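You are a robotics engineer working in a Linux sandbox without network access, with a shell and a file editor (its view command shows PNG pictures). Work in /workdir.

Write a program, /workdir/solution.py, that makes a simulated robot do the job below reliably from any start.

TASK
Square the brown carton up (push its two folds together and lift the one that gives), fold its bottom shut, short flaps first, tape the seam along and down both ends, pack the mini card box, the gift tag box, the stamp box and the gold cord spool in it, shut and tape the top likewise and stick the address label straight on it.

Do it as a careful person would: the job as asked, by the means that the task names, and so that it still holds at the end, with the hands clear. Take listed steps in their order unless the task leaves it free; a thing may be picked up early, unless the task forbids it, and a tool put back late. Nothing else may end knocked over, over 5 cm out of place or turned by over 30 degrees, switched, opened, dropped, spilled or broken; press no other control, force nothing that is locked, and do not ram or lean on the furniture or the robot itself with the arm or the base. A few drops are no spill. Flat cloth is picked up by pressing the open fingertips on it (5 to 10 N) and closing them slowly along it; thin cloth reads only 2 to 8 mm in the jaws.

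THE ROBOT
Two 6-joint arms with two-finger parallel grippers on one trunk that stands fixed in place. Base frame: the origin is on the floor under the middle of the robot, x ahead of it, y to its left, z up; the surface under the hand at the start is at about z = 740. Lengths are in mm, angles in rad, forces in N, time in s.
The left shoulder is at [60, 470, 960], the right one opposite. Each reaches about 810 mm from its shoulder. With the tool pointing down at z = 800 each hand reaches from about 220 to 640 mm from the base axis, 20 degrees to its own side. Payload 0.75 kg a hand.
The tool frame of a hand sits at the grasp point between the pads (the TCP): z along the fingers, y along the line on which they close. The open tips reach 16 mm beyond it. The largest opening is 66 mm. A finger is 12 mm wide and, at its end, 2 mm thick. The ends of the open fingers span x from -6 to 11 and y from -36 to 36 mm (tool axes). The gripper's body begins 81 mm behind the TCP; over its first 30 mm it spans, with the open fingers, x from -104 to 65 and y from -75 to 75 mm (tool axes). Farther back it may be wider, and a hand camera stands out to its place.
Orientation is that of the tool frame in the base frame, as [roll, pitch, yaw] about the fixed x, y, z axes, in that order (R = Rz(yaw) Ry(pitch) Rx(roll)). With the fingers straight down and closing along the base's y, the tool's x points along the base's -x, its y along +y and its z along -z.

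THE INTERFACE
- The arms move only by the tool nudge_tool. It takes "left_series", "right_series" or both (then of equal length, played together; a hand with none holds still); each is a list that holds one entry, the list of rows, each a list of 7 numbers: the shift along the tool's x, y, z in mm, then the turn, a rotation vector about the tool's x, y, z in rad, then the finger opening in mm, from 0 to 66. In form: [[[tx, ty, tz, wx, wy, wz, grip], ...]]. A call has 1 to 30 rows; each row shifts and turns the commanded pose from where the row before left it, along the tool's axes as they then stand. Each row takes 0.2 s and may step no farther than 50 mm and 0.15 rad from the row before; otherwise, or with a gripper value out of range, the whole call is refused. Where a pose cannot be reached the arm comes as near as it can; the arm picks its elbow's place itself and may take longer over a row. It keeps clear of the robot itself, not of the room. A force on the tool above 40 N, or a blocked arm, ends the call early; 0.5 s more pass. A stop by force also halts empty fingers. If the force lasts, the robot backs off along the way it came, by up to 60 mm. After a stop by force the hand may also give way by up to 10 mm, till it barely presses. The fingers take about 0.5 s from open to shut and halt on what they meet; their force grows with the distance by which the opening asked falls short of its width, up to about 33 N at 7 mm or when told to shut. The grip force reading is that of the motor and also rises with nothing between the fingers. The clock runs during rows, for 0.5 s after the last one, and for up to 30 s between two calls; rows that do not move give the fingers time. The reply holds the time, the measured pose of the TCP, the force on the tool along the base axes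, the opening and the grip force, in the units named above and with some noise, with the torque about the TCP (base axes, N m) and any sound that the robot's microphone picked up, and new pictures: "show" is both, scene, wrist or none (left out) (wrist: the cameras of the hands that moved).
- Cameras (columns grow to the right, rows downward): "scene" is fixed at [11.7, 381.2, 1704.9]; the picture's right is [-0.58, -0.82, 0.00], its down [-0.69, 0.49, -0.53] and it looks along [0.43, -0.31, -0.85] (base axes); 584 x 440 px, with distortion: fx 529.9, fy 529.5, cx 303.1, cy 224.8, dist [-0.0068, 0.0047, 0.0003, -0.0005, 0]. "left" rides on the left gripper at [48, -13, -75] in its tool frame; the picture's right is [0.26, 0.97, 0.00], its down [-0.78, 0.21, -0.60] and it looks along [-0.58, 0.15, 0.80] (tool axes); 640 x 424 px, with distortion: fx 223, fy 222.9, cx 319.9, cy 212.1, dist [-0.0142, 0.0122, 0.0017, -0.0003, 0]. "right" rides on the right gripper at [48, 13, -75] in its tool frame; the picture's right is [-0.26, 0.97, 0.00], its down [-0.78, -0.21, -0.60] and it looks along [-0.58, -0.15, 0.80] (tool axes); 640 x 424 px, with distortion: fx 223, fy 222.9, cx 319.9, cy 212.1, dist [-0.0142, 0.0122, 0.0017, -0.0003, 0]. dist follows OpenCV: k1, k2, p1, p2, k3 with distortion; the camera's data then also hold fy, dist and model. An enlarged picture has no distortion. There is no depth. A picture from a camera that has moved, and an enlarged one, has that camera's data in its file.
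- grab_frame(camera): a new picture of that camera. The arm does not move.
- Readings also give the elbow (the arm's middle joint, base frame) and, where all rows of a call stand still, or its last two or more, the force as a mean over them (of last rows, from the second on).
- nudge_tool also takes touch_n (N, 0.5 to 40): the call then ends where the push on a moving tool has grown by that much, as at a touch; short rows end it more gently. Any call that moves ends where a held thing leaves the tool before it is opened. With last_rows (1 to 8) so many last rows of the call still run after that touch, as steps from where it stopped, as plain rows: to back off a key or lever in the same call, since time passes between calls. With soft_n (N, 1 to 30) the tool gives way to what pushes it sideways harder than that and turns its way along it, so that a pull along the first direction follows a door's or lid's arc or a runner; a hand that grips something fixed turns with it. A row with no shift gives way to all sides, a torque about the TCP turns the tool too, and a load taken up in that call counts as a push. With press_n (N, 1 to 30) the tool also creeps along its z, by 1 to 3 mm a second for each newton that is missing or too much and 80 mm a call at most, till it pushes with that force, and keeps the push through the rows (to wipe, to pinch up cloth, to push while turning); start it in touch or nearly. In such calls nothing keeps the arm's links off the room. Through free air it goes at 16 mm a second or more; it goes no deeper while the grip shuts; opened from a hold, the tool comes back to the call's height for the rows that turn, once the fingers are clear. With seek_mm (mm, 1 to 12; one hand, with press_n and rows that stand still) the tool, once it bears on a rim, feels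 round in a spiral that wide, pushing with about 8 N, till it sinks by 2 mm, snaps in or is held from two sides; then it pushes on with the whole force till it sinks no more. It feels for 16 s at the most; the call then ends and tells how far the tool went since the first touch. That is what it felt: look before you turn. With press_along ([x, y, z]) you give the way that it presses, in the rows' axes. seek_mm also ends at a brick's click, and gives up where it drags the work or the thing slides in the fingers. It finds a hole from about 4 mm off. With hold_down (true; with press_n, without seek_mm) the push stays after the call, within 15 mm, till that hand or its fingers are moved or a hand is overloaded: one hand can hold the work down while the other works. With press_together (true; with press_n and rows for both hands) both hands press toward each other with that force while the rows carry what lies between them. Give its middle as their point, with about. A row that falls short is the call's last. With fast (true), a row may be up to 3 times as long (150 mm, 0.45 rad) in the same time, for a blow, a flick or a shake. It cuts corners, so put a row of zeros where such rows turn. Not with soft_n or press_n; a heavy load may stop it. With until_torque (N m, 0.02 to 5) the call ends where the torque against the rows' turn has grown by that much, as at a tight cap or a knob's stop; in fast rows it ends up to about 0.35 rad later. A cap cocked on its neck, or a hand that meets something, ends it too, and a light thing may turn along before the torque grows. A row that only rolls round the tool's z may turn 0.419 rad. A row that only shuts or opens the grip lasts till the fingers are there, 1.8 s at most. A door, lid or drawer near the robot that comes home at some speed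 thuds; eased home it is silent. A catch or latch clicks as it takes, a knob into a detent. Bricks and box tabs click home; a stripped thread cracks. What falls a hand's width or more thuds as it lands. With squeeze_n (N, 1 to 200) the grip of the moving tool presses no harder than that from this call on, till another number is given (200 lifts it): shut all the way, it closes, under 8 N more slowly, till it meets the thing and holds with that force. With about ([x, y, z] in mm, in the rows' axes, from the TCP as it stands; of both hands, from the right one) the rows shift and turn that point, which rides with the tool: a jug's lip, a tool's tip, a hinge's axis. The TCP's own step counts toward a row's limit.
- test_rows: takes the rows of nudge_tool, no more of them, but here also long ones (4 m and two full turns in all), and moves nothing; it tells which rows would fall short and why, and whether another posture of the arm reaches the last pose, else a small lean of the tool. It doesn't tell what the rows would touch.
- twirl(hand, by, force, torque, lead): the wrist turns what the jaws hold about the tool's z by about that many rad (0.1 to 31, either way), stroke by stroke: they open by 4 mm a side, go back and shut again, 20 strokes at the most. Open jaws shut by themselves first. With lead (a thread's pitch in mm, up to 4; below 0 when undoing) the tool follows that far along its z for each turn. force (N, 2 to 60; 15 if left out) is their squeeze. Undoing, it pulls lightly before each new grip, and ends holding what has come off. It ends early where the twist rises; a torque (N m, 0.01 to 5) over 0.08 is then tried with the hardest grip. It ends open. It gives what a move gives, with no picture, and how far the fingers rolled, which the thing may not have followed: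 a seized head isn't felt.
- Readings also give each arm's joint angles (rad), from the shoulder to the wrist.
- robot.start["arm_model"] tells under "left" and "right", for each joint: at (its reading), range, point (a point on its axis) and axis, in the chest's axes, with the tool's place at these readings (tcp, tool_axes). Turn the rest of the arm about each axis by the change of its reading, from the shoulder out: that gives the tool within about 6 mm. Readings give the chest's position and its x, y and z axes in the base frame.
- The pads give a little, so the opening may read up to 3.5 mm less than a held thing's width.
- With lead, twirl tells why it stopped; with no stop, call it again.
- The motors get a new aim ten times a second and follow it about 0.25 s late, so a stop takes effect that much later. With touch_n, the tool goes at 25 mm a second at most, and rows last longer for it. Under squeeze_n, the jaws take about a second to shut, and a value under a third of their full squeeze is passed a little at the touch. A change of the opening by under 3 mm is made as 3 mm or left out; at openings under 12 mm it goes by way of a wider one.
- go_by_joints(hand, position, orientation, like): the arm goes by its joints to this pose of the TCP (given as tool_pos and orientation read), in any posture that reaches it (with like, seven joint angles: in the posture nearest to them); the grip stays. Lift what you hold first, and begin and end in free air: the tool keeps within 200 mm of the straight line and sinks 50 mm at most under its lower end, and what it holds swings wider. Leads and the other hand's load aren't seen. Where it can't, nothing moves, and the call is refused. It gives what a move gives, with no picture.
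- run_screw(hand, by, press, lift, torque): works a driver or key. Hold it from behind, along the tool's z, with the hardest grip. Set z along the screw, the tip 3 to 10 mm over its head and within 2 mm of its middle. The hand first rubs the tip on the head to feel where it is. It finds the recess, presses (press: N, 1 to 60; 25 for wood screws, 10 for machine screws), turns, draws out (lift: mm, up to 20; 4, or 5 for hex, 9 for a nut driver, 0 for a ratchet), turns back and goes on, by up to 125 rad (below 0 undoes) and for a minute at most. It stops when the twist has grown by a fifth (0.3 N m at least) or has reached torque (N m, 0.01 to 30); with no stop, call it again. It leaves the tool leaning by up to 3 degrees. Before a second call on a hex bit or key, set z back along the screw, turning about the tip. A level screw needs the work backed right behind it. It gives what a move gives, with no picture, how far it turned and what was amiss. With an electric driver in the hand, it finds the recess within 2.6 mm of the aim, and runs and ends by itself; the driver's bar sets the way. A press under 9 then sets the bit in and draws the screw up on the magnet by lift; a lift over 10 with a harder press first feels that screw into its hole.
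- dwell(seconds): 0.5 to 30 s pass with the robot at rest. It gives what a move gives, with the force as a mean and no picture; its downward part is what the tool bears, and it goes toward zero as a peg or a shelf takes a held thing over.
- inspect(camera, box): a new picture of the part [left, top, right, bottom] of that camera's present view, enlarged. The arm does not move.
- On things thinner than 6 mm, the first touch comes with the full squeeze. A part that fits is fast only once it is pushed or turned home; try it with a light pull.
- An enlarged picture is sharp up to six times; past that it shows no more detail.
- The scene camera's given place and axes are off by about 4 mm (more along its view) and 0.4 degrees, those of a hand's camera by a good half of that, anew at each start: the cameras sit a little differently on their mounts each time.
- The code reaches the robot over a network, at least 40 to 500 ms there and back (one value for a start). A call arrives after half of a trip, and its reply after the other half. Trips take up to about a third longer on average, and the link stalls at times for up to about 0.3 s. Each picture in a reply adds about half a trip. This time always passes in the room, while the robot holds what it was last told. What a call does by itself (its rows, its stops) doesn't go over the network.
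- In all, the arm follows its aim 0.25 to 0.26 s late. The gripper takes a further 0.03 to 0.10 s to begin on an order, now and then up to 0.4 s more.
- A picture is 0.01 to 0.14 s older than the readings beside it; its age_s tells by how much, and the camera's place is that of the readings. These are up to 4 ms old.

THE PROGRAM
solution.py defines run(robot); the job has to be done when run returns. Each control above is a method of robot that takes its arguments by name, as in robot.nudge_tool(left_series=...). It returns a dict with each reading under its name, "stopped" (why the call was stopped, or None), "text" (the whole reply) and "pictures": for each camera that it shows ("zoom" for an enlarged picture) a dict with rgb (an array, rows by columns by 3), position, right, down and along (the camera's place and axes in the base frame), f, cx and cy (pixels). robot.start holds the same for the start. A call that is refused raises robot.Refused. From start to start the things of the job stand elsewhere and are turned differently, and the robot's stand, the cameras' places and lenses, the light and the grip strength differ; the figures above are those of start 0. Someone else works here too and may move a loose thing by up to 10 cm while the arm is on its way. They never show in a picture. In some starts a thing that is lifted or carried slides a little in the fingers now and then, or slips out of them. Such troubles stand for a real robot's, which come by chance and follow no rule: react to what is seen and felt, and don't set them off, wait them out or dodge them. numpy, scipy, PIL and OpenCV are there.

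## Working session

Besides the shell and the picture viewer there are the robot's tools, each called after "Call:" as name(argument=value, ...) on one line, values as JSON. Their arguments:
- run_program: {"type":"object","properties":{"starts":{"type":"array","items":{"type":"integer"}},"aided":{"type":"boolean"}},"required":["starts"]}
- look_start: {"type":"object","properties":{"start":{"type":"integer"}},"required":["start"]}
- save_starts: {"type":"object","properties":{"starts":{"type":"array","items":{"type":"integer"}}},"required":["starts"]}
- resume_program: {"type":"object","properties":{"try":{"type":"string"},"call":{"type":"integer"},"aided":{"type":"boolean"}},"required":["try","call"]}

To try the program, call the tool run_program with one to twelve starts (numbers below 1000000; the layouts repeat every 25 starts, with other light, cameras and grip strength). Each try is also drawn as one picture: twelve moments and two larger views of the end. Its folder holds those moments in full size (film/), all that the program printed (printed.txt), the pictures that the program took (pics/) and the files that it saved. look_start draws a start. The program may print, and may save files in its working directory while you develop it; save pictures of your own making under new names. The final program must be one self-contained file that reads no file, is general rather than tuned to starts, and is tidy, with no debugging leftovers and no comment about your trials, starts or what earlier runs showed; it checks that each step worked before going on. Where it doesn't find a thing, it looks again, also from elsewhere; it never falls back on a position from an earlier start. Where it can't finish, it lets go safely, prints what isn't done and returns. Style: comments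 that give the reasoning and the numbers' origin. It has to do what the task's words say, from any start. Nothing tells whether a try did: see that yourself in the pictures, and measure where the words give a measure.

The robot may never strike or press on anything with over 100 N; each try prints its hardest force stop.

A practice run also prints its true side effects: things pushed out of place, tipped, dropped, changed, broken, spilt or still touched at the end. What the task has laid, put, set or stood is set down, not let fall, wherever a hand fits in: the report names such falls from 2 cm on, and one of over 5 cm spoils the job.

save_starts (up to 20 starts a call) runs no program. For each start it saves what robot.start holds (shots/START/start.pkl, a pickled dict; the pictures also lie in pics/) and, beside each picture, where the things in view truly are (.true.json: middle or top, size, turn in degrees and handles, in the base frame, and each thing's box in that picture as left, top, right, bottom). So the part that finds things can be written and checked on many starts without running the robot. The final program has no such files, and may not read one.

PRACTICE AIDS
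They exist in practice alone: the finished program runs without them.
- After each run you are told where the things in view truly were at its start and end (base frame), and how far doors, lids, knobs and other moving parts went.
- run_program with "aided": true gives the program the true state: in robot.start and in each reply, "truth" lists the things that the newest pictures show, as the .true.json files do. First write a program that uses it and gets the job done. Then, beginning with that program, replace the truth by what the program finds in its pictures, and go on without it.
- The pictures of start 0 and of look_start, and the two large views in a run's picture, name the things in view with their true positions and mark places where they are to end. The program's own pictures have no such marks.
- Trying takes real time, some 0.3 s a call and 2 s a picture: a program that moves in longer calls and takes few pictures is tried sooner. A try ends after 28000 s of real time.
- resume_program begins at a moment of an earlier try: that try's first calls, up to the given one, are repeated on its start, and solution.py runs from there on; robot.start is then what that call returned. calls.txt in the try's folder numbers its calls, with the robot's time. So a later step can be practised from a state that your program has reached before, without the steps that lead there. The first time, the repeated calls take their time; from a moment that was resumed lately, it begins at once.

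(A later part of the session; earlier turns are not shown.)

```bash
cd /workdir && ls && wc -l src/*.py solution.py
```

```text
b.sh
build.py
calfit.py
calmod.py
costs.py
cs.py
d1.out
d2.out
dall.py
design.py
dr.py
dry.py
dry.sh
dv.py
e1.py
ed.py
fake.py
final.py
fp.py
g1.pkl
g1.py
index.pkl
lab.py
layouts.pkl
lg.sh
lq.sh
ls.sh
ls_see.py
lt.sh
mc_gun.py
mont.py
off.py
p1.py
p2.py
p3.py
p4.py
p5.py
p6.py
p7.py
p8.py
p9.py
pics
pl.py
probe.py
q1.py
q2.py
q3.py
q4.py
q5.py
q6.py
q7.py
q8.py
q9.py
r1.py
r2.py
r3.py
r4.py
r5.py
r6.py
r7.py
r8.py
r9.py
runs
sagfit.py
sagfit2.py
sh1.py
shots
solution.py
src
src_056
src_087
src_094
src_101
src_103
src_104
src_107
src_109
src_110
src_117
src_aided_078
src_prewrap
start0
sv.py
syn.log
syn.py
t1.py
t2.py
t3.py
t4.py
t5.py
t_mask.py
t_strip.py
tails.py
tp.py
v
wrap.out
wrap.py
   135 src/a_geom.py
    89 src/b_kin.py
   290 src/c_rig.py
   192 src/d_cal.py
   219 src/e_plan.py
   236 src/f_things.py
   353 src/g_see.py
  1410 src/h_job.py
    34 src/x_cal.py
    81 src/x_dev.py
    34 src/x_exp.py
     7 src/x_main.py
    32 src/x_sag.py
   106 src/x_truth.py
  3163 solution.py
  6381 total
```

```bash
cd /workdir && grep -n "def tape" src/h_job.py && sed -n "$(grep -n 'def tape(' src/h_job.py | cut -d: -f1),+130p" src/h_job.py
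```

```text
984:    def tape(self):
    def tape(self):
        """Tape the seam in one strip: up the far wall, along the top toward the robot, and down the near wall.

        The tape takes only where the roller presses within 12 mm of the seam, and is then heard to rip off its roll.
        Every push shifts the gun a little in the jaws, so it is measured anew before each stretch. The roller goes
        round the edges in the air, where it cannot hook behind them. A stop on the way is given as gun_aim takes it;
        the tape takes from 3 N on, and the handle's elevations are those that keep the roll clear of the carton.
        """
        rig, left = self.rig, self.rig.left
        wall = LONG / 2 + BOARD + ROLLER

        def go(*stops, speed=40):
            self.move(right=[self.gun_aim(*stop) for stop in stops], speed=speed, rest=1)

        def measure(*stops, taped=False):
            go(*stops)
            self.see_held_gun(taped)

        def aim(*stops):
            go(*stops, speed=70)
            rig.settle("right")

        def lay(*stops, speed=40, fresh=False):
            rig.heard = ""
            for stop in stops:
                go(stop, speed=speed)
                roller = (inv(self.seam_frame()) @ rig.right.now @ inv(self.grip))[:3, 3]
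                NOTE("lay", stop[:2], np.round(roller))
                if abs(roller[0] - stop[0]) > 45 and stop[1] > 0:
                    raise Trouble("the tape gun's roller is caught")
            if "rip" not in rig.heard or "snap" in rig.heard and not fresh:
                raise Trouble("the tape did not run off in one piece")
            return roller

        self.travel(right=self.gun_aim(160, 40, 102))
        measure((150, 25, 104))
        measure((145, -20, 108))
        aim((137, -42, 108))
        roller = lay((wall, -42, 108, -4), (wall, -42, 108, -5.8), (wall, -5, 108, -5.8), fresh=True)
        # Under this push the gun gives by 39 mm in jaws of middling strength. By as much as it gives beyond that, its
        # roller will sink on the near wall.
        high, low = np.array([-25, -43]) + np.clip(wall - 39 - roller[0], 0, 8)
        measure((wall, 2, 105, -2.5), (124, 12, 102, -1.5), (118, 22, 102, -0.5), (106, 26, 100))
        aim((98, 19, 100))
        lay((96, ROLLER, 100, 0, -3), (88, ROLLER, 99, 0, -7), (20, ROLLER, 95, 0, -8))
        # The tape holds the flaps now, so the left hand can make way and hold the carton from the side.
        aside = self.seam_frame()[:3, :3] @ [-10, 70, 30]
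        self.move(left=[left.now @ pose(-15 * Z), shifted(left.now @ pose(-30 * Z), aside)], speed=80, rest=1)
        measure((20, 20, 90))
        left.grip, S = 0, self.seam_frame()
        options = [(cost + (30 - along) / 20, tip_pose(at(S, [along, 55, 2]), R))
                   for cost, R in stances(S[:3, :3] @ [0, -1, -1], 20) for along in (30, 5, -20, -45)]
        hold = self.pick("left", options, lambda T: [T], self.scene(without=["carton"], other=("right", None)),
                         "hold the carton")
        self.move(left=[hold @ pose(-50 * Z), shifted(hold, 10 * Z), left.pressing(hold, -14 * Z)], speed=100, rest=1)
        aim((26, 19, 90))
        lay((26, ROLLER, 90, 0, -8), (-40, ROLLER, 80, 0, -8), (-110, ROLLER, 50, 0, -7), speed=60)
        measure((-122, ROLLER, 45, 0, -5), (-145, 10, 35), (-145, -10, 30), taped=True)
        aim((-136, high, 30))
        lay((-wall, high, 30, 3), (-wall, high, 30, 5.5), (-wall, low, 30, 5.5))
        # Raising the handle brings the blade onto the tape. A rip is heard for each 25 mm laid, and this end needs two.
        depth = low
        for elevation in (44, 45, 48, 52, 56, 60, 64):
            go((-wall - (elevation - 44) / 5, depth, elevation, 5))
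            if "snap" in rig.heard:
                break
            if rig.heard.count("rip") < 2:
                depth = low - 8
        go((-170, depth, 50), (-170, 60, 60), speed=80)
        self.strips[self.carton.taped[1]] += 1
        self.fresh_tape = True
        # With the push gone, the jaws square the handle again.
        self.grip = pose(self.grip[:3, 3], axes(self.grip[:3, 2] * [1, 0, 1], y=-Y))
        self.lift_off(S[:3, :3] @ rz(np.pi), 40, [10, 16, 22])

    def seal(self):
        """Hold the long flaps shut, tape them and put the gun back."""
        if self.carton.folds[0, [1, 3]].max() < 70 * DEG:
            self.swing(*TAPING_PLACE, slack=2.5)
        self.locate("right", ["tape gun"])
        self.hold_shut()
        self.take_gun()
        self.tape()
        self.put_back()

    def return_gun(self):
        """Put the gun back in its place after it has slipped out of the hand on the way there."""
        self.gun_tries += 1
        self.locate("right", ["tape gun"])
        self.take_gun()
        self.put_back()

    def check_tape(self):
        """Look whether the tape lies along the seam and down both ends."""
        self.bend_wrist(False)
        self.carton = self.carton.but(taped=True)
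        try:
            sights = self.see_carton(right=(-58, 30, 310))     # low and near, so as to see the far wall
            gaps = tape_gaps(sights, self.carton, self.screens("carton"))
        finally:
            self.carton = self.last_seen = self.carton.but(taped=False)
        # Glare can hide the three places on a wall; after two strips that were heard to take, that calls for no third.
        top, self.fresh_tape = self.carton.taped[1], False
        if gaps > (1 if self.strips[top] == 1 else 3):
            raise Trouble("the tape does not cover the seam and both ends")
        self.carton = self.carton.but(taped=True)
        self.carton = self.last_seen = self.carton if top else self.carton.upended()

    # -- Goods --------------------------------------------------------------

    def right_spool(self):
        """A spool that slipped out may lie on its side. The hand takes it at one flange, leaning by 45 degrees, and
        stands it on the tray leaning as far the other way."""
        name, home = "lying spool", self.places["tray"] @ pose(5 * Z)       # the other goods have left the tray by now
        self.places |= {name: self.places["gold cord spool"], "gold cord spool": home}
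        self.things["gold cord spool"] = []
        self.locate("left", [name], (150, 320, 320))

        def righting(choice):
            end, side, spin = choice
            grip = tip_pose([7, 0, 20], axes([1, 0, -1], y=side * Y))
            take, put = self.places[name] @ pose(R=rz(end)) @ ON_SIDE @ grip, home @ pose(R=rz(spin * DEG)) @ grip
            return [take @ pose(-60 * Z), take, shifted(take, 70 * Z)] + [shifted(put, up * Z) for up in (70, 25, 0)]

        options = [(0, (end, side, spin)) for end in (0, np.pi) for side in (1, -1) for spin in range(0, 360, 30)]
        before, take, lifted, *down = righting(self.pick("left", options, righting, self.scene(without=[name, "tray"]),
                                                         "stand the spool up", OPEN, steady=False))
        self.travel(rest=2, left=before)
        self.unmoved(name, self.sights(["left"], self.corners(name), 15))
        self.grasp(self.rig.left, name, take, inv(home) @ down[-1], down[::-1], 10)
        del self.places[name]
```

```bash
cd /workdir && cat tp.py && python3 tp.py 120 && python3 tp.py 119
```

```text
import glob, re, sys
for f in sorted(glob.glob('runs/%s*/log.txt' % sys.argv[1])):
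    out = f[5:8] + '_' + f[14:17]
    for seg in open(f).read().split('seal \n')[1:]:
        A = re.findall(r'lay \((.*?)\) \[(.*?)\]', seg)
        if len(A) < 3: continue
        ev = ''.join('|' if 'lay (' in l else ''.join(w[0] for w in re.findall('rip|snap', l)) if 'heard' in l else '' for l in seg.split('\n'))
        t = re.search(r'tails(.*)', seg)
        out += '  %s %-32s %s' % (A[2][1].split()[0], ev, ' '.join(t.group(1).split()[2::3]) if t else '')
    print(out)
120_234  80. |r|r||r|rr||rr|rr||r|r|s         62 54  78. |r|r||r|rr||r|rr|r||r|s          90 90
120_274  79. r||r||r|rr||rr|rrr||r||s         58 38  77. |rsr|sr|r||rr||rr|rr||r|r|s      90 90
120_313  90. r||r||r|rr||r|rr|r|r|r|s         90 38  88. r||r||r|rr||r|rr|r|||rrs         90 90
120_322  89. r||r||r|rr||rr|rr|r||r|s         62 38  87. r||r||r|rr||rr|rr|r|||rs         90 82
120_323  85. r||r|r||rr||r|rr||r||rs          58 54  84. r||r||r|rr||r|rrr||r||rs         90 90
120_324  90. r|r|r||r|rr||rr|rr||r|r|rs       58 54  90. r||r||r|rr||r|rr|r|||rs          90 90
120_325  88. r||r||r|rr||rr|rr||r|r|s         58 34  86. r||r||r|rr||rr|rr||r|r|s         90 90
120_326  83. |r|r||r|rr||rr|rr||r|r|s         58 54  82. |r|r||r|rr||r|rr||r||rs          90 90
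120_327  88. r||r||r|rr||rr|rr|r|||rrs        54 54  87. r||r||r|rr||rr|rr|r|||rrs        90 90
120_328  85. r||r||r|rr||rr|rrr||r||rs        58 58  83. r||r||r|rr||r|rr||r||rs          90 74
119_310  90. r|r|r||r|rr||rr|rr|r|||rrs       58 58  87. r||r||r|rr||rr|rr|r|||rs         90 78
119_311  89. r||r||r|rr||rr|rr|r||r|s         58 34  87. r||r||r|rr||rr|rr|r|||rs         90 78
119_312  87. r||r||r|rr||r|rrr|r|||rs         54 54  85. r||r|r||rr||rr|rr|r||r|s         90 90
119_313  90. r||r||r|rr||r|rr|r|r|r|s         90 38  90. r||r||r|rr||r|rr||||s              91. r||r||r|rr||r|rr||||s              90. r||r|r||rr||rr|rr||||s             90. r||r||r|rr||r|rr|r|||rrrs        90 90
119_314  90. r||r||r|rr||rr|rr|r|||rs         58 58  89. r|r|r||r|rr||r|rr|r|||rrs        90 90
119_315  90. r||r||r|rr||rr|rr|r|||rs         62 58  87. r||r||r|rr||r|rr|r|||rs          90 90
119_316  91. r|r|r|r||rr||rr|rr|r|||rs        58 58  88. r||r||r|rr||r|rr|r|||rs          90 90
119_317  93. r||r||r|rr||r|rr|r|||rs          58 58  91. r||r||r|rr||r|rr|r|||rs          90 90
119_318  87. r||r||r|rr||rr|rr|r|||rs         58 58  86. r||r|r||rr||r|rr|r|||rs          90 90
119_319  91. r|r|r||r|rr||rr|rr|r|r|r|s       58 38  89. r||r|r||rr||r|rr|r|||rrs         90 90
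119_320  91. r|r|r|r||rr||r|rr|r||r|s         58 38  90. r||r||r|rr||r|rr|r|||rrs         90 90
119_321  84. r||r|r||rr||r|rrr||r|r|s         62 58  83. r||r||r|rr||rr|rr||r|r|s         90 90
```

```bash
cd /workdir && sed -n 1,420p src/h_job.py
```

```text
# ---------------------------------------------------------------------------
# The job.
# ---------------------------------------------------------------------------
TRIES = 5                       # of each step
HOLD_DOWN = 20.0                # N that keep a push on a flap (6 N, 195 mm up) from sliding or tipping the carton
SPRING_BACK = 0.585             # a flap that is let go keeps this share of the angle at which it was held
CREASED = SPRING_BACK * 90      # degrees to which a flap springs back from shut
CARRY = 15.0                    # mm by which the empty carton is lifted to be moved; dragged, the open tube would shear
EMPTY = 12.0                    # jaws nearer than this hold neither the gun's handle (21 mm) nor any of the goods
GUN_MASS, GUN_ON_NOSE = 0.45, 0.25      # kg that the hand bears, in the air and while the gun's nose rests on the table
TAPING_PLACE = (420, -10), -35  # the carton's middle and bearing at which the right arm gets the gun all round it
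PACKING_PLACE = (395, 50)       # its middle where the left arm reaches down into it and the right one over its flaps
ROCK = 20 * DEG                 # rolled this far, one corner of a 12 mm fingertip levers the other out of the board
PUSH_REACH = 62.0               # mm from a flap's fold to the fingertips that push it
# Opening the carton: skew, distance of the fingertip from the fold that stays down, and elevation of the fingers
# (degrees, mm, degrees). The walls spring back by a third, so they are pushed on to 138 degrees.
SWEEP = np.array([[0, 148, 55], [10, 147, 53], [20, 146, 50], [35, 143, 44], [50, 140, 38], [65, 138, 33],
                  [80, 138, 30], [92, 136, 30], [104, 134, 30], [116, 132, 30], [127, 130, 30], [138, 128, 30]], float)


def flap_torque(wall, degrees):
    """N mm that a flap's fold takes when it is slowly bent by this much from its rest."""
    return (42.0, 58.0)[wall % 2] * np.sign(degrees) * min(abs(degrees), 100) ** 0.5


def pinning(C, R, y=-128.5, z=BOARD + 1.5):
    """The shut fingertips on the near edge of the flat carton, whose floor frame is C."""
    return tip_pose(at(C, [22, y, z]), R)


def lifting(C, choice, pressed=False):
    """Tool poses that take the lower finger of the open hand under the right fold, and on through the sweep."""
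    place, steep, bearing, side = choice
    poses = []
    for skew, r, elevation in SWEEP:
        elevation = (elevation + steep * max(0, 1 - skew / 50)) * DEG
        z = C[:3, :3] @ (np.cos(elevation) * level(np.pi - bearing * DEG) - np.sin(elevation) * Z)
        r = r if pressed else max(r, 166 - skew / 8)
        point = [LONG / 2, place, 0 if pressed else 3] + ry(-skew * DEG) @ [r, 0, -BOARD * np.sin(skew * DEG)]
        poses.append(tip_pose(at(C, point), axes(z, y=side * Z)) @ pose([0, side * OPEN / 2, 0]))
    return poses


def pinching(frame, pitch, slant, side):
    """Tool pose for the label in this frame: the pads dip toward its free end and come in at a slant (degrees)."""
    return frame @ turn_about(PINCH, pitch * DEG * Y) @ tip_pose(PINCH, axes(level(slant * DEG), y=side * Z))


def label_place(S, slant):
    """The label's frame in the middle of the right long flap, so turned that the hand comes from the right."""
    return S @ pose([0, -FLAP / 2, 0], rz(np.pi * (slant < 0))) @ pose(-LABEL[0] / 2 * X)


def laying(S, pitch, slant, side):
    """Tool poses that bring the label's free end down and then go round it. They end 16 mm up, with the label curving
    down to the flap in an arc, and 4 mm of slack."""
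    p, free = pitch * DEG, LABEL[0] - PINCH[0]
    flat = free - 16 * (p - np.sin(p)) / (1 - np.cos(p)) - 4
    arc = np.linspace([free, p + 0.75 * DROOP * np.cos(p)], [np.hypot(flat, 16), np.arctan2(16, flat)], 4)
    return [pinching(label_place(S, slant) @ pose([free - r * np.cos(a), 0, r * np.sin(a) + up]), pitch, slant, side)
            for (r, a), up in zip([arc[0], *arc], (30, 0, 0, 0, 0))]


def dabbing(L, R, spots):
    """Tool poses with the fingertips on these spots of the label in the frame L."""
    return [tip_pose(at(L, [*spot, 0]), R) for spot in spots]


# What a hand holds: the arm, the thing's name, its frames on the way up from its place, and the jaws' opening there.
Held = namedtuple("Held", "arm name way opening")


class Workplace:
    """Where things are, how to look at them and how to get about between them."""

    def __init__(self, robot):
        self.rig = Rig(robot)
        self.carton = self.last_seen = None     # the carton as it should be now, and as it was at the last look
        self.places = {}                        # frames of the other things
        # Boxes to keep clear of. The robot's own stand and its arms' feet are as the scene camera shows them.
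        feet = [box(pose(y * Y), [0, -98, 0], [158, 98, 945]) for y in (-470, 470)]
        self.things = {"table": [box(HERE, [-300, -1500, TABLE - 200], [1500, 1500, TABLE])],
                       "stand": [box(HERE, [-300, -640, 0], [186, 640, 844])] + feet}
        self.goods = list(GOODS)                # those that are not packed yet
        self.held = self.grip = None            # grip is the tool's pose in the held thing's frame
        self.gun_first = self.gun_home = None   # where the gun lay at first, and where it belongs while it is in use
        self.gun_tries = 0                      # at bringing it back after it has slipped out of the hand
        self.strips = [0, 0]                    # of tape that have run off whole, onto the bottom and the top
        self.fresh_tape = False                 # whether the last of them is still to be looked at
        self.label_plan, self.label_laid, self.done = None, False, False

    # -- Getting about ------------------------------------------------------

    def scene(self, carton=None, without=(), more=(), other=None, stub=None):
        """What an arm has to keep clear of; other is (hand, pose or None) for the other arm."""
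        carton = carton or self.carton
        boxes = [b for name, some in self.things.items() if name not in without for b in some] + list(more)
        if carton is not None and "carton" not in without:
            boxes += carton.boxes(stub)
        if other is not None:
            arm = self.rig.arms[other[0]]
            other = arm_balls(arm, arm.aim_q if other[1] is None else arm.solve(other[1]))
        return Obstacles(boxes, other)

    def pick(self, hand, options, path, scenes, what, width=0.0, steady=True):
        _, choice = choose(self.rig.arms[hand], options, path, scenes, width, steady=steady)
        if choice is None:
            raise Trouble("the %s hand has no room to %s" % (hand, what))
        NOTE("pick", what, hand, _, choice)
        if _ > 3: WHY(self.rig.arms[hand], path(choice), scenes, width)
        return choice

    def travel(self, rest=0, **poses):
        """Bring the hands to these poses by free ways: both at once, unless they would meet."""
        rig = self.rig
        goals = {h: rig.arms[h].solve(T) for h, T in poses.items()}
        if len(goals) == 2:
            joints = rig.rows_of(rest, **{h: route(rig.arms[h], q, self.scene()) for h, q in goals.items()})
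            (a, radii_a, _), (b, radii_b, _) = (arm_balls(rig.arms[h], joints[h]) for h in HANDS)
            apart = np.array([(cdist(p, q) - radii_a[:, None] - radii_b).min() for p, q in zip(a, b)])
            if apart.min() > min(40, apart[0] - 1, apart[-1] - 1):
                return self.ran(rig.play(joints))
        for h, q in goals.items():
            way = route(rig.arms[h], q, self.scene(other=(opposite(h), None)))
            self.ran(rig.play(rig.rows_of(rest, **{h: way})))

    def ran(self, through):
        if not through:
            raise Trouble("a move did not run through")

    def move(self, **how):
        self.ran(self.rig.move(**how))

    def approach(self, **poses):
        """Travel to just behind these poses, make sure that the carton is still there, then go in along the fingers."""
        self.travel(rest=1, **{h: within_reach(self.rig.arms[h], T, -55 * T[:3, 2]) for h, T in poses.items()})
        self.confirm()
        self.move(speed=100, rest=1, **poses)

    def withdraw(self, **distances):
        """Draw the hands back along their fingers."""
        self.move(speed=80, **{h: within_reach(arm, arm.aim, -distances[h] * arm.aim[:3, 2])
                               for h, arm in self.rig.arms.items() if h in distances})

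    def spots(self, wanted, cartons):
        """Costs and places near the wanted one, best first: cartons(place), the states on the way there, are to keep
        clear of the other things."""
        others = self.scene(without=("table", "stand", "carton"), more=placed(self.places["tape gun"], [GUN_HAND_ROOM]))
        places = [(wanted[0] + x, wanted[1] + y) for x in (-20, 0, 20) for y in range(-60, 81, 10)]

        def cost(place):
            room = min(others.distance(c.outline()).min() for c in cartons(place))
            return np.linalg.norm(np.subtract(place, wanted) / [25, 40]) + max(0.0, 22 - room) / 3

        return sorted((cost(place), place) for place in places)

    # -- Looking ------------------------------------------------------------

    def vantage(self, hand, target, bearing, elevation=46, distance=410):
        """Tool pose whose camera sees the target past the fingers, from about this bearing and elevation (degrees)."""
        arm = self.rig.arms[hand]

        def viewing(choice):
            b, e, roll = choice
            return [gaze(arm, target + distance * skyward(b, e), target, -17 * DEG, roll * DEG)]

        options = [((b / 25) ** 2 + (e / 12) ** 2 + (roll / 50) ** 2, (bearing + b, elevation + e, roll))
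                   for b in range(-40, 41, 10) for e in (-10, 0, 10) for roll in range(-60, 61, 20)]
        scene = self.scene(other=(opposite(hand), None) if self.held else None)     # a laden hand does not make way
        return viewing(self.pick(hand, options, viewing, scene, "look", OPEN))[0]

    def look_from(self, **poses):
        """Travel to these poses and open the fingers, which then hide less."""
        self.travel(**poses)
        self.rig.fingers(rows=3, **dict.fromkeys(poses, OPEN))

    def sights(self, cameras, points, around=0.0):
        """Pictures that show these points and the table around them."""
        points = np.vstack([points + around * level(a) for a in np.arange(4) * np.pi / 2])
        return [Sight(self.rig.look(name, points), self.rig.arms.values()) for name in cameras]

    def screens(self, *without):
        """What may hide a thing from a camera."""
        boxes = [b for name in self.places if name not in without + ("tray",) for b in self.things.get(name, [])]
        return boxes + (self.carton.boxes() if self.carton and "carton" not in without else [])

    def corners(self, *names):
        return box_corners([b for name in names for b in placed(self.places[name], THINGS[name].bulk)])

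    def locate(self, hand, names, reaches=(30, 150, 320, 320)):
        """Look for things where they were last seen; then ever farther around, from other sides and turned any way."""
        names, side = list(names), self.rig.arms[hand].chain.side
        for reach, bearing in zip(reaches, (165, 165, 115, 215)):
            points = self.corners(*names)
            self.look_from(**{hand: self.vantage(hand, points.mean(0), bearing * side, 62, min(300 + reach, 480))})
            sights = self.sights((hand, "scene"), points, reach - 20)
            for name in list(names):
                T, thing = self.places[name], THINGS[name]
                if reach > 300 and thing.turns == ASKEW:
                    thing = thing._replace(turns=range(0, 360, 8))
                guess = pose([*T[:2, 3], TABLE + thing.height], rz(heading(T[:3, 0])))
                T = find(sights, thing, guess, self.screens(*names), reach)
                if T is not None:
                    self.places[name], self.things[name] = T, placed(T, thing.bulk)
                    names.remove(name)
            if not names:
                return
        raise Trouble("the cameras do not find the " + " or the ".join(names))

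    def unmoved(self, name, sights):
        """The exact frame of a thing that a hand is about to touch. Someone may have moved it since the last look."""
        if name == "carton":
            thing, T, step = self.carton.thing(), pose(self.carton.T[:3, 3]), 12.0
        else:
            thing, T, step = THINGS[name], self.places[name], 6.0
        for reach, turns in ((0, [0]), (110, [-12, 0, 12])):
            F, share, _ = match(sights, thing._replace(turns=turns), T, self.screens(name), reach, step)
            if share > SURE:
                break
        NOTE("unmoved", name, share, np.round(F[:3, 3] - T[:3, 3]), gap(F, T)[1] / DEG)
        if share < GONE or gap(F, T) @ np.array([1, 80]) > 15:      # the open jaws leave about 15 mm on each side
            raise Trouble("the %s has moved" % name)
        return F

    def confirm(self):
        self.unmoved("carton", self.sights(CAMERAS, self.carton.outline()))

    def seek_carton(self, reach=140, turns=ASKEW):
        """Search for the carton in what the cameras show now. Tells whether it was found."""
        sights = self.sights(CAMERAS, self.carton.outline(), reach)
        likely = list(dict.fromkeys([self.carton, self.last_seen or self.carton]))
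        for guesses in (likely, likely + [mishap for carton in likely for mishap in carton.mishaps()]):
            carton, _, share = search_carton(sights, guesses, self.screens("carton"), reach, turns)
            NOTE("seek", share)
            if share > FOUND + 0.08 * (guesses is likely):
                self.carton = self.last_seen = carton
                return True
        return False

    def see_carton(self, right=(-112,)):
        """Measure the carton, with the free hands up and out at their sides; right is the right hand's vantage.

        Returns what the cameras see from there.
        """
        hands = [h for h in HANDS if not (self.held and self.held.arm.name == h)]
        for k, round_ in enumerate((0, 0, 35, -25)):
            target = self.carton.middle() + 35 * self.carton.T[:3, 2]
            places = {"left": (112 + round_,), "right": (right[0] - round_, *right[1:])}
            self.look_from(**{h: self.vantage(h, target, *places[h]) for h in hands})
            sights = self.sights(CAMERAS, self.carton.outline())
            carton, _, share = fit_carton(sights, self.carton, self.screens("carton"))
            NOTE("fit", _, share)
            if share > FOUND:
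                self.carton = self.last_seen = carton
                return sights
            if not self.seek_carton() and k == 1:
                self.seek_carton(320, ANY_WAY)      # all that the hands reach
        raise Trouble("the cameras do not find the carton")

    def survey(self):
        """Calibrate, and find everything: the flat carton in the middle, and the supplies on each arm's side of it."""
        rig, self.places = self.rig, {}
        leaflet, views, tracks = calibrate(rig)
        self.things["leaflet"] = [leaflet]
        # The searches begin in the middle of the hands' reach, and cover all of it.
        self.carton = lying_carton(pose([450, 50, TABLE], rz(-np.pi / 2)), FLAT)
        for bearing, elevation, distance, reach in ((125, 55, 500, 200), (155, 45, 380, 20), (90, 50, 400, 20)):
            self.look_from(**{h: self.vantage(h, self.carton.middle(), bearing * arm.chain.side, elevation, distance)
                              for h, arm in rig.arms.items()})
            sights = self.sights(CAMERAS, self.carton.outline(), reach)
            carton, _, share = search_carton(sights, [self.carton], [], reach)
            if share < FOUND:
                raise Trouble("the cameras do not find the carton")
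            self.carton = lying_carton(carton.floor(), FLAT)
            tracks = np.vstack([tracks, carton_tracks(sights, self.carton) + [len(tracks), len(views), 0, 0, 0, 0]])
            views += [sight.view for sight in sights]
        adjust(rig, views, tracks)
        for hand, names in (("left", ["tray"]), ("right", ["tape gun", "label feeder"])):
            self.places.update(dict.fromkeys(names, pose([470, 340 * rig.arms[hand].chain.side, TABLE])))
            self.locate(hand, names, [300] * 4)
        self.gun_first = self.places["tape gun"]
        self.places.update(dict.fromkeys(GOODS, self.places["tray"]))
        self.locate("left", GOODS, (140, 220, 320, 320))
        # What stands behind the feeder and the gun is no part of the job; the hands just stay high there.
        corner = [self.corners("label feeder")[:, 0].max() + 15, self.corners("tape gun")[:, 1].min() - 15, TABLE]
        self.things["rest"] = [box(pose(corner), [0, 0, 0], [400, -400, 110])]
        self.see_carton()


class Folding(Workplace):
    """Opening, turning and folding the carton."""

    # -- Squaring -----------------------------------------------------------

    def plan_square(self, C):
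        """Cost, rotation of the left hand and choice for the right one, for opening the carton at this place."""
        rig = self.rig
        scenes = [self.scene(lying_carton(C, max(FLAT, skew * DEG))) for skew in SWEEP[:, 0]]

        def holding(R):
            rocks = [{80: ROCK, 92: -ROCK}.get(skew, 0) for skew in SWEEP[1:, 0]]
            return [pinning(C, R, -141, 0)] + [pinning(C, R @ rz(rock)) for rock in rocks]

        cost, R = choose(rig.left, stances(C[:3, :3] @ [0, 1, -1], 30, closing=Z, step=5), holding, scenes, 0.0)
        if R is None:
            return np.inf, None, None
        # Lifted farther from the held edge than this, the carton would tip over that edge.
        options = [((place + 105) / 25 + (steep / 20) ** 2 + (bearing / 40) ** 2, (place, steep, bearing, side))
                   for place in (-105, -92, -80) for steep in (0, 7, 14, 20) for bearing in range(-30, 51, 10)
                   for side in (1, -1)]
        holder = arm_balls(rig.left, rig.left.solve(pinning(C, R)), 0.0)
        scenes = [scene.beside(holder) for scene in scenes]
        more, choice = choose(rig.right, options, lambda c: lifting(C, c), scenes, OPEN)
        return cost + more, R, choice

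    def make_room(self):
        """Slide the flat carton to where the left hand can come at its near edge and the right one under its fold."""
        rig, C = self.rig, self.carton.floor()
        outline, hand = at(inv(C), self.carton.outline()), hand_balls(OPEN, -1)
        fingers = at(lifting(HERE, (-105, 7, 0, 1))[0], hand[:, :3])
        tray, gun = (Obstacles(self.things[name]) for name in ("tray", "tape gun"))
        opened = Obstacles(lying_carton(HERE, SWEEP[-1, 0] * DEG).boxes())
        goods = box_corners([b for name in GOODS for b in self.things[name]])

        def rate(F):
            # Opened beyond square, the left wall leans out over the goods; beside the gun a finger has to fit in.
            room = np.array([[thing.distance(at(blend(C, F, s), outline)).min() for thing in (tray, gun)]
                             for s in (0, 0.3, 0.6, 1)])
            spare = np.r_[room[-1], opened.distance(at(inv(F), goods)).min(),
                          (gun.distance(at(F, fingers)) - hand[:, 3]).min()]
            x, y, bearing = F[0, 3], F[1, 3], heading(F[:3, 0]) / DEG
            # The left hand has most room with the carton 485 mm out and lying across; far out and to the left, the
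            # right hand would not reach the end of its sweep.
            off = np.r_[(x - 485) / 35, (bearing + 86) / 25, max(0, y + x / 2 - bearing - 490) / 25,
                        np.maximum([20, 25, 15, 20] - spare, 0) / 9]
            brushing = np.maximum(np.minimum(room[0], 12) - room, 0).sum()
            return off @ off + brushing + (F is not C) * (0.7 + gap(F, C) @ np.array([0.003, 0.5]))

        places = [C] + [pose([x, C[1, 3] + y, TABLE], rz(a * DEG))
                        for x in range(440, 516, 15) for y in range(-64, 65, 8) for a in range(-102, -73, 4)]
        best, goal = np.inf, C
        for rough, F in sorted(((rate(F), F) for F in places), key=lambda pair: pair[0])[:40]:
            cost = rough + self.plan_square(F)[0] if rough + 0.8 < best else np.inf
            if cost < best:
                best, goal = cost, F
        NOTE("room", np.round(C[:2, 3]), heading(C[:3, 0]) / DEG, rate(C), "->", np.round(goal[:2, 3]), heading(goal[:3, 0]) / DEG, rate(goal), best)
        if goal is C:
            return
        frames = [blend(C, goal, s) for s in np.linspace(0, 1, 4)]
        cartons = [lying_carton(F, self.carton.skew) for F in frames]
        scenes = [self.scene(c) for c in cartons]

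        def touching(hand, R, up=0.0):
            return [tip_pose(at(F, [-50 if hand == "left" else 170, -65, 3 * BOARD + up]), R) for F in frames]

        tasks = {h: (gripping(Z), lambda R, h=h: touching(h, R, 3), scenes) for h in HANDS}
        _, choices = choose_both(rig.arms, tasks, 0.0)
        if choices is None:
            raise Trouble("the hands have no room to slide the carton")
        NOTE("slide", _, *choices.items())
        rig.left.grip = rig.right.grip = 0
        self.approach(**{h: touching(h, R, 10)[0] for h, R in choices.items()})
        paths = {h: [rig.arms[h].pressing(T, -8 * Z + 2.5 * k * unit(poses[-1][:3, 3] - poses[0][:3, 3] + 1e-3))
                     for T, k in zip(poses, (0, 1, 1, 1))] for h, R in choices.items() for poses in [touching(h, R)]}
        self.move(speed=40, rest=1, **{h: p[0] for h, p in paths.items()})
        self.move(speed=60, rest=1, **{h: p[1:] for h, p in paths.items()})
        self.carton = cartons[-1]
        self.move(speed=80, **{h: touching(h, R, 50)[-1] for h, R in choices.items()})
        self.see_carton()

    def square_up(self):
        """Push the right fold toward the left one and up. The left hand keeps the lower layer from lifting along."""
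        if self.carton.skew < 8 * DEG:
            self.make_room()
        rig, C = self.rig, self.carton.floor()
        way = C[:3, :3]
        _, R, choice = self.plan_square(C)
        if choice is None:
            raise Trouble("the hands have no room to open the carton")
        NOTE("square", _, R, choice)
        arc = lifting(C, choice, pressed=True)

        def outside(out, heights):
            return {"left": pinning(C, R, -123 - out, heights[0]),
                    "right": shifted(arc[0], way @ [1.2 * out, 0, heights[1]])}

        def reached(out, heights, speed):
            self.move(speed=speed, rest=2, **outside(out, heights))
            return heights + np.array([arm.now[2, 3] - arm.aim[2, 3] for arm in rig.arms.values()])

        rig.left.grip, rig.right.grip = 0, OPEN
        self.travel(rest=1, **outside(24, (55, 75)))
        self.confirm()
        # The lowest flap juts out 4 mm from under the others, and the fold stands 5 mm off the table. A pad that
        # touches the table sticks, so the tips feel where it is, and then skim in: one over that ledge, one under the
        # fold.
        reached(19, (12, 10), 80)
        floor = reached(19, (-6, -3), 25)
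        skim = floor + (4.5, 2.5)
        reached(19, skim, 20)
        aimed = 2 * skim - reached(14, skim, 20)
        NOTE("floor", floor, aimed - skim)
        self.move(left=outside(0, aimed)["left"], speed=20, rest=1)
        self.move(left=rig.left.pressing(outside(0, floor + BOARD)["left"], -12 * Z), speed=20, rest=1)
        NOTE("down", at(inv(C), at(rig.left.now, TIP * Z)) - floor[0] * Z)
        self.move(right=outside(0, aimed)["right"], speed=25, rest=1)
        NOTE("under", at(inv(C), at(rig.right.now, [0, -choice[3] * OPEN / 2, TIP])) - floor[1] * Z, rig.right.force)
        self.move(right=arc[1:], speed=45, rest=18)     # slowly: the folds are the stiffer the faster they are bent
        self.move(right=arc[-2:4:-1] + [arc[5] @ pose(-30 * Z)], speed=100)
        self.carton = lying_carton(C, 90 * DEG)
        self.lift_off(way, 60, [13])
        self.see_carton()

    def lift_off(self, way, height, tilts):
        """Take the shut left hand, which has pressed on the carton from the -y side of the axes `way`, up off it.

        A fingertip may have dug into the board and would carry the carton off, so the hand rocks from corner to corner
        first. A look then tells whether the carton has stayed on the table or hangs by one of these tilts (degrees).
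        """
```

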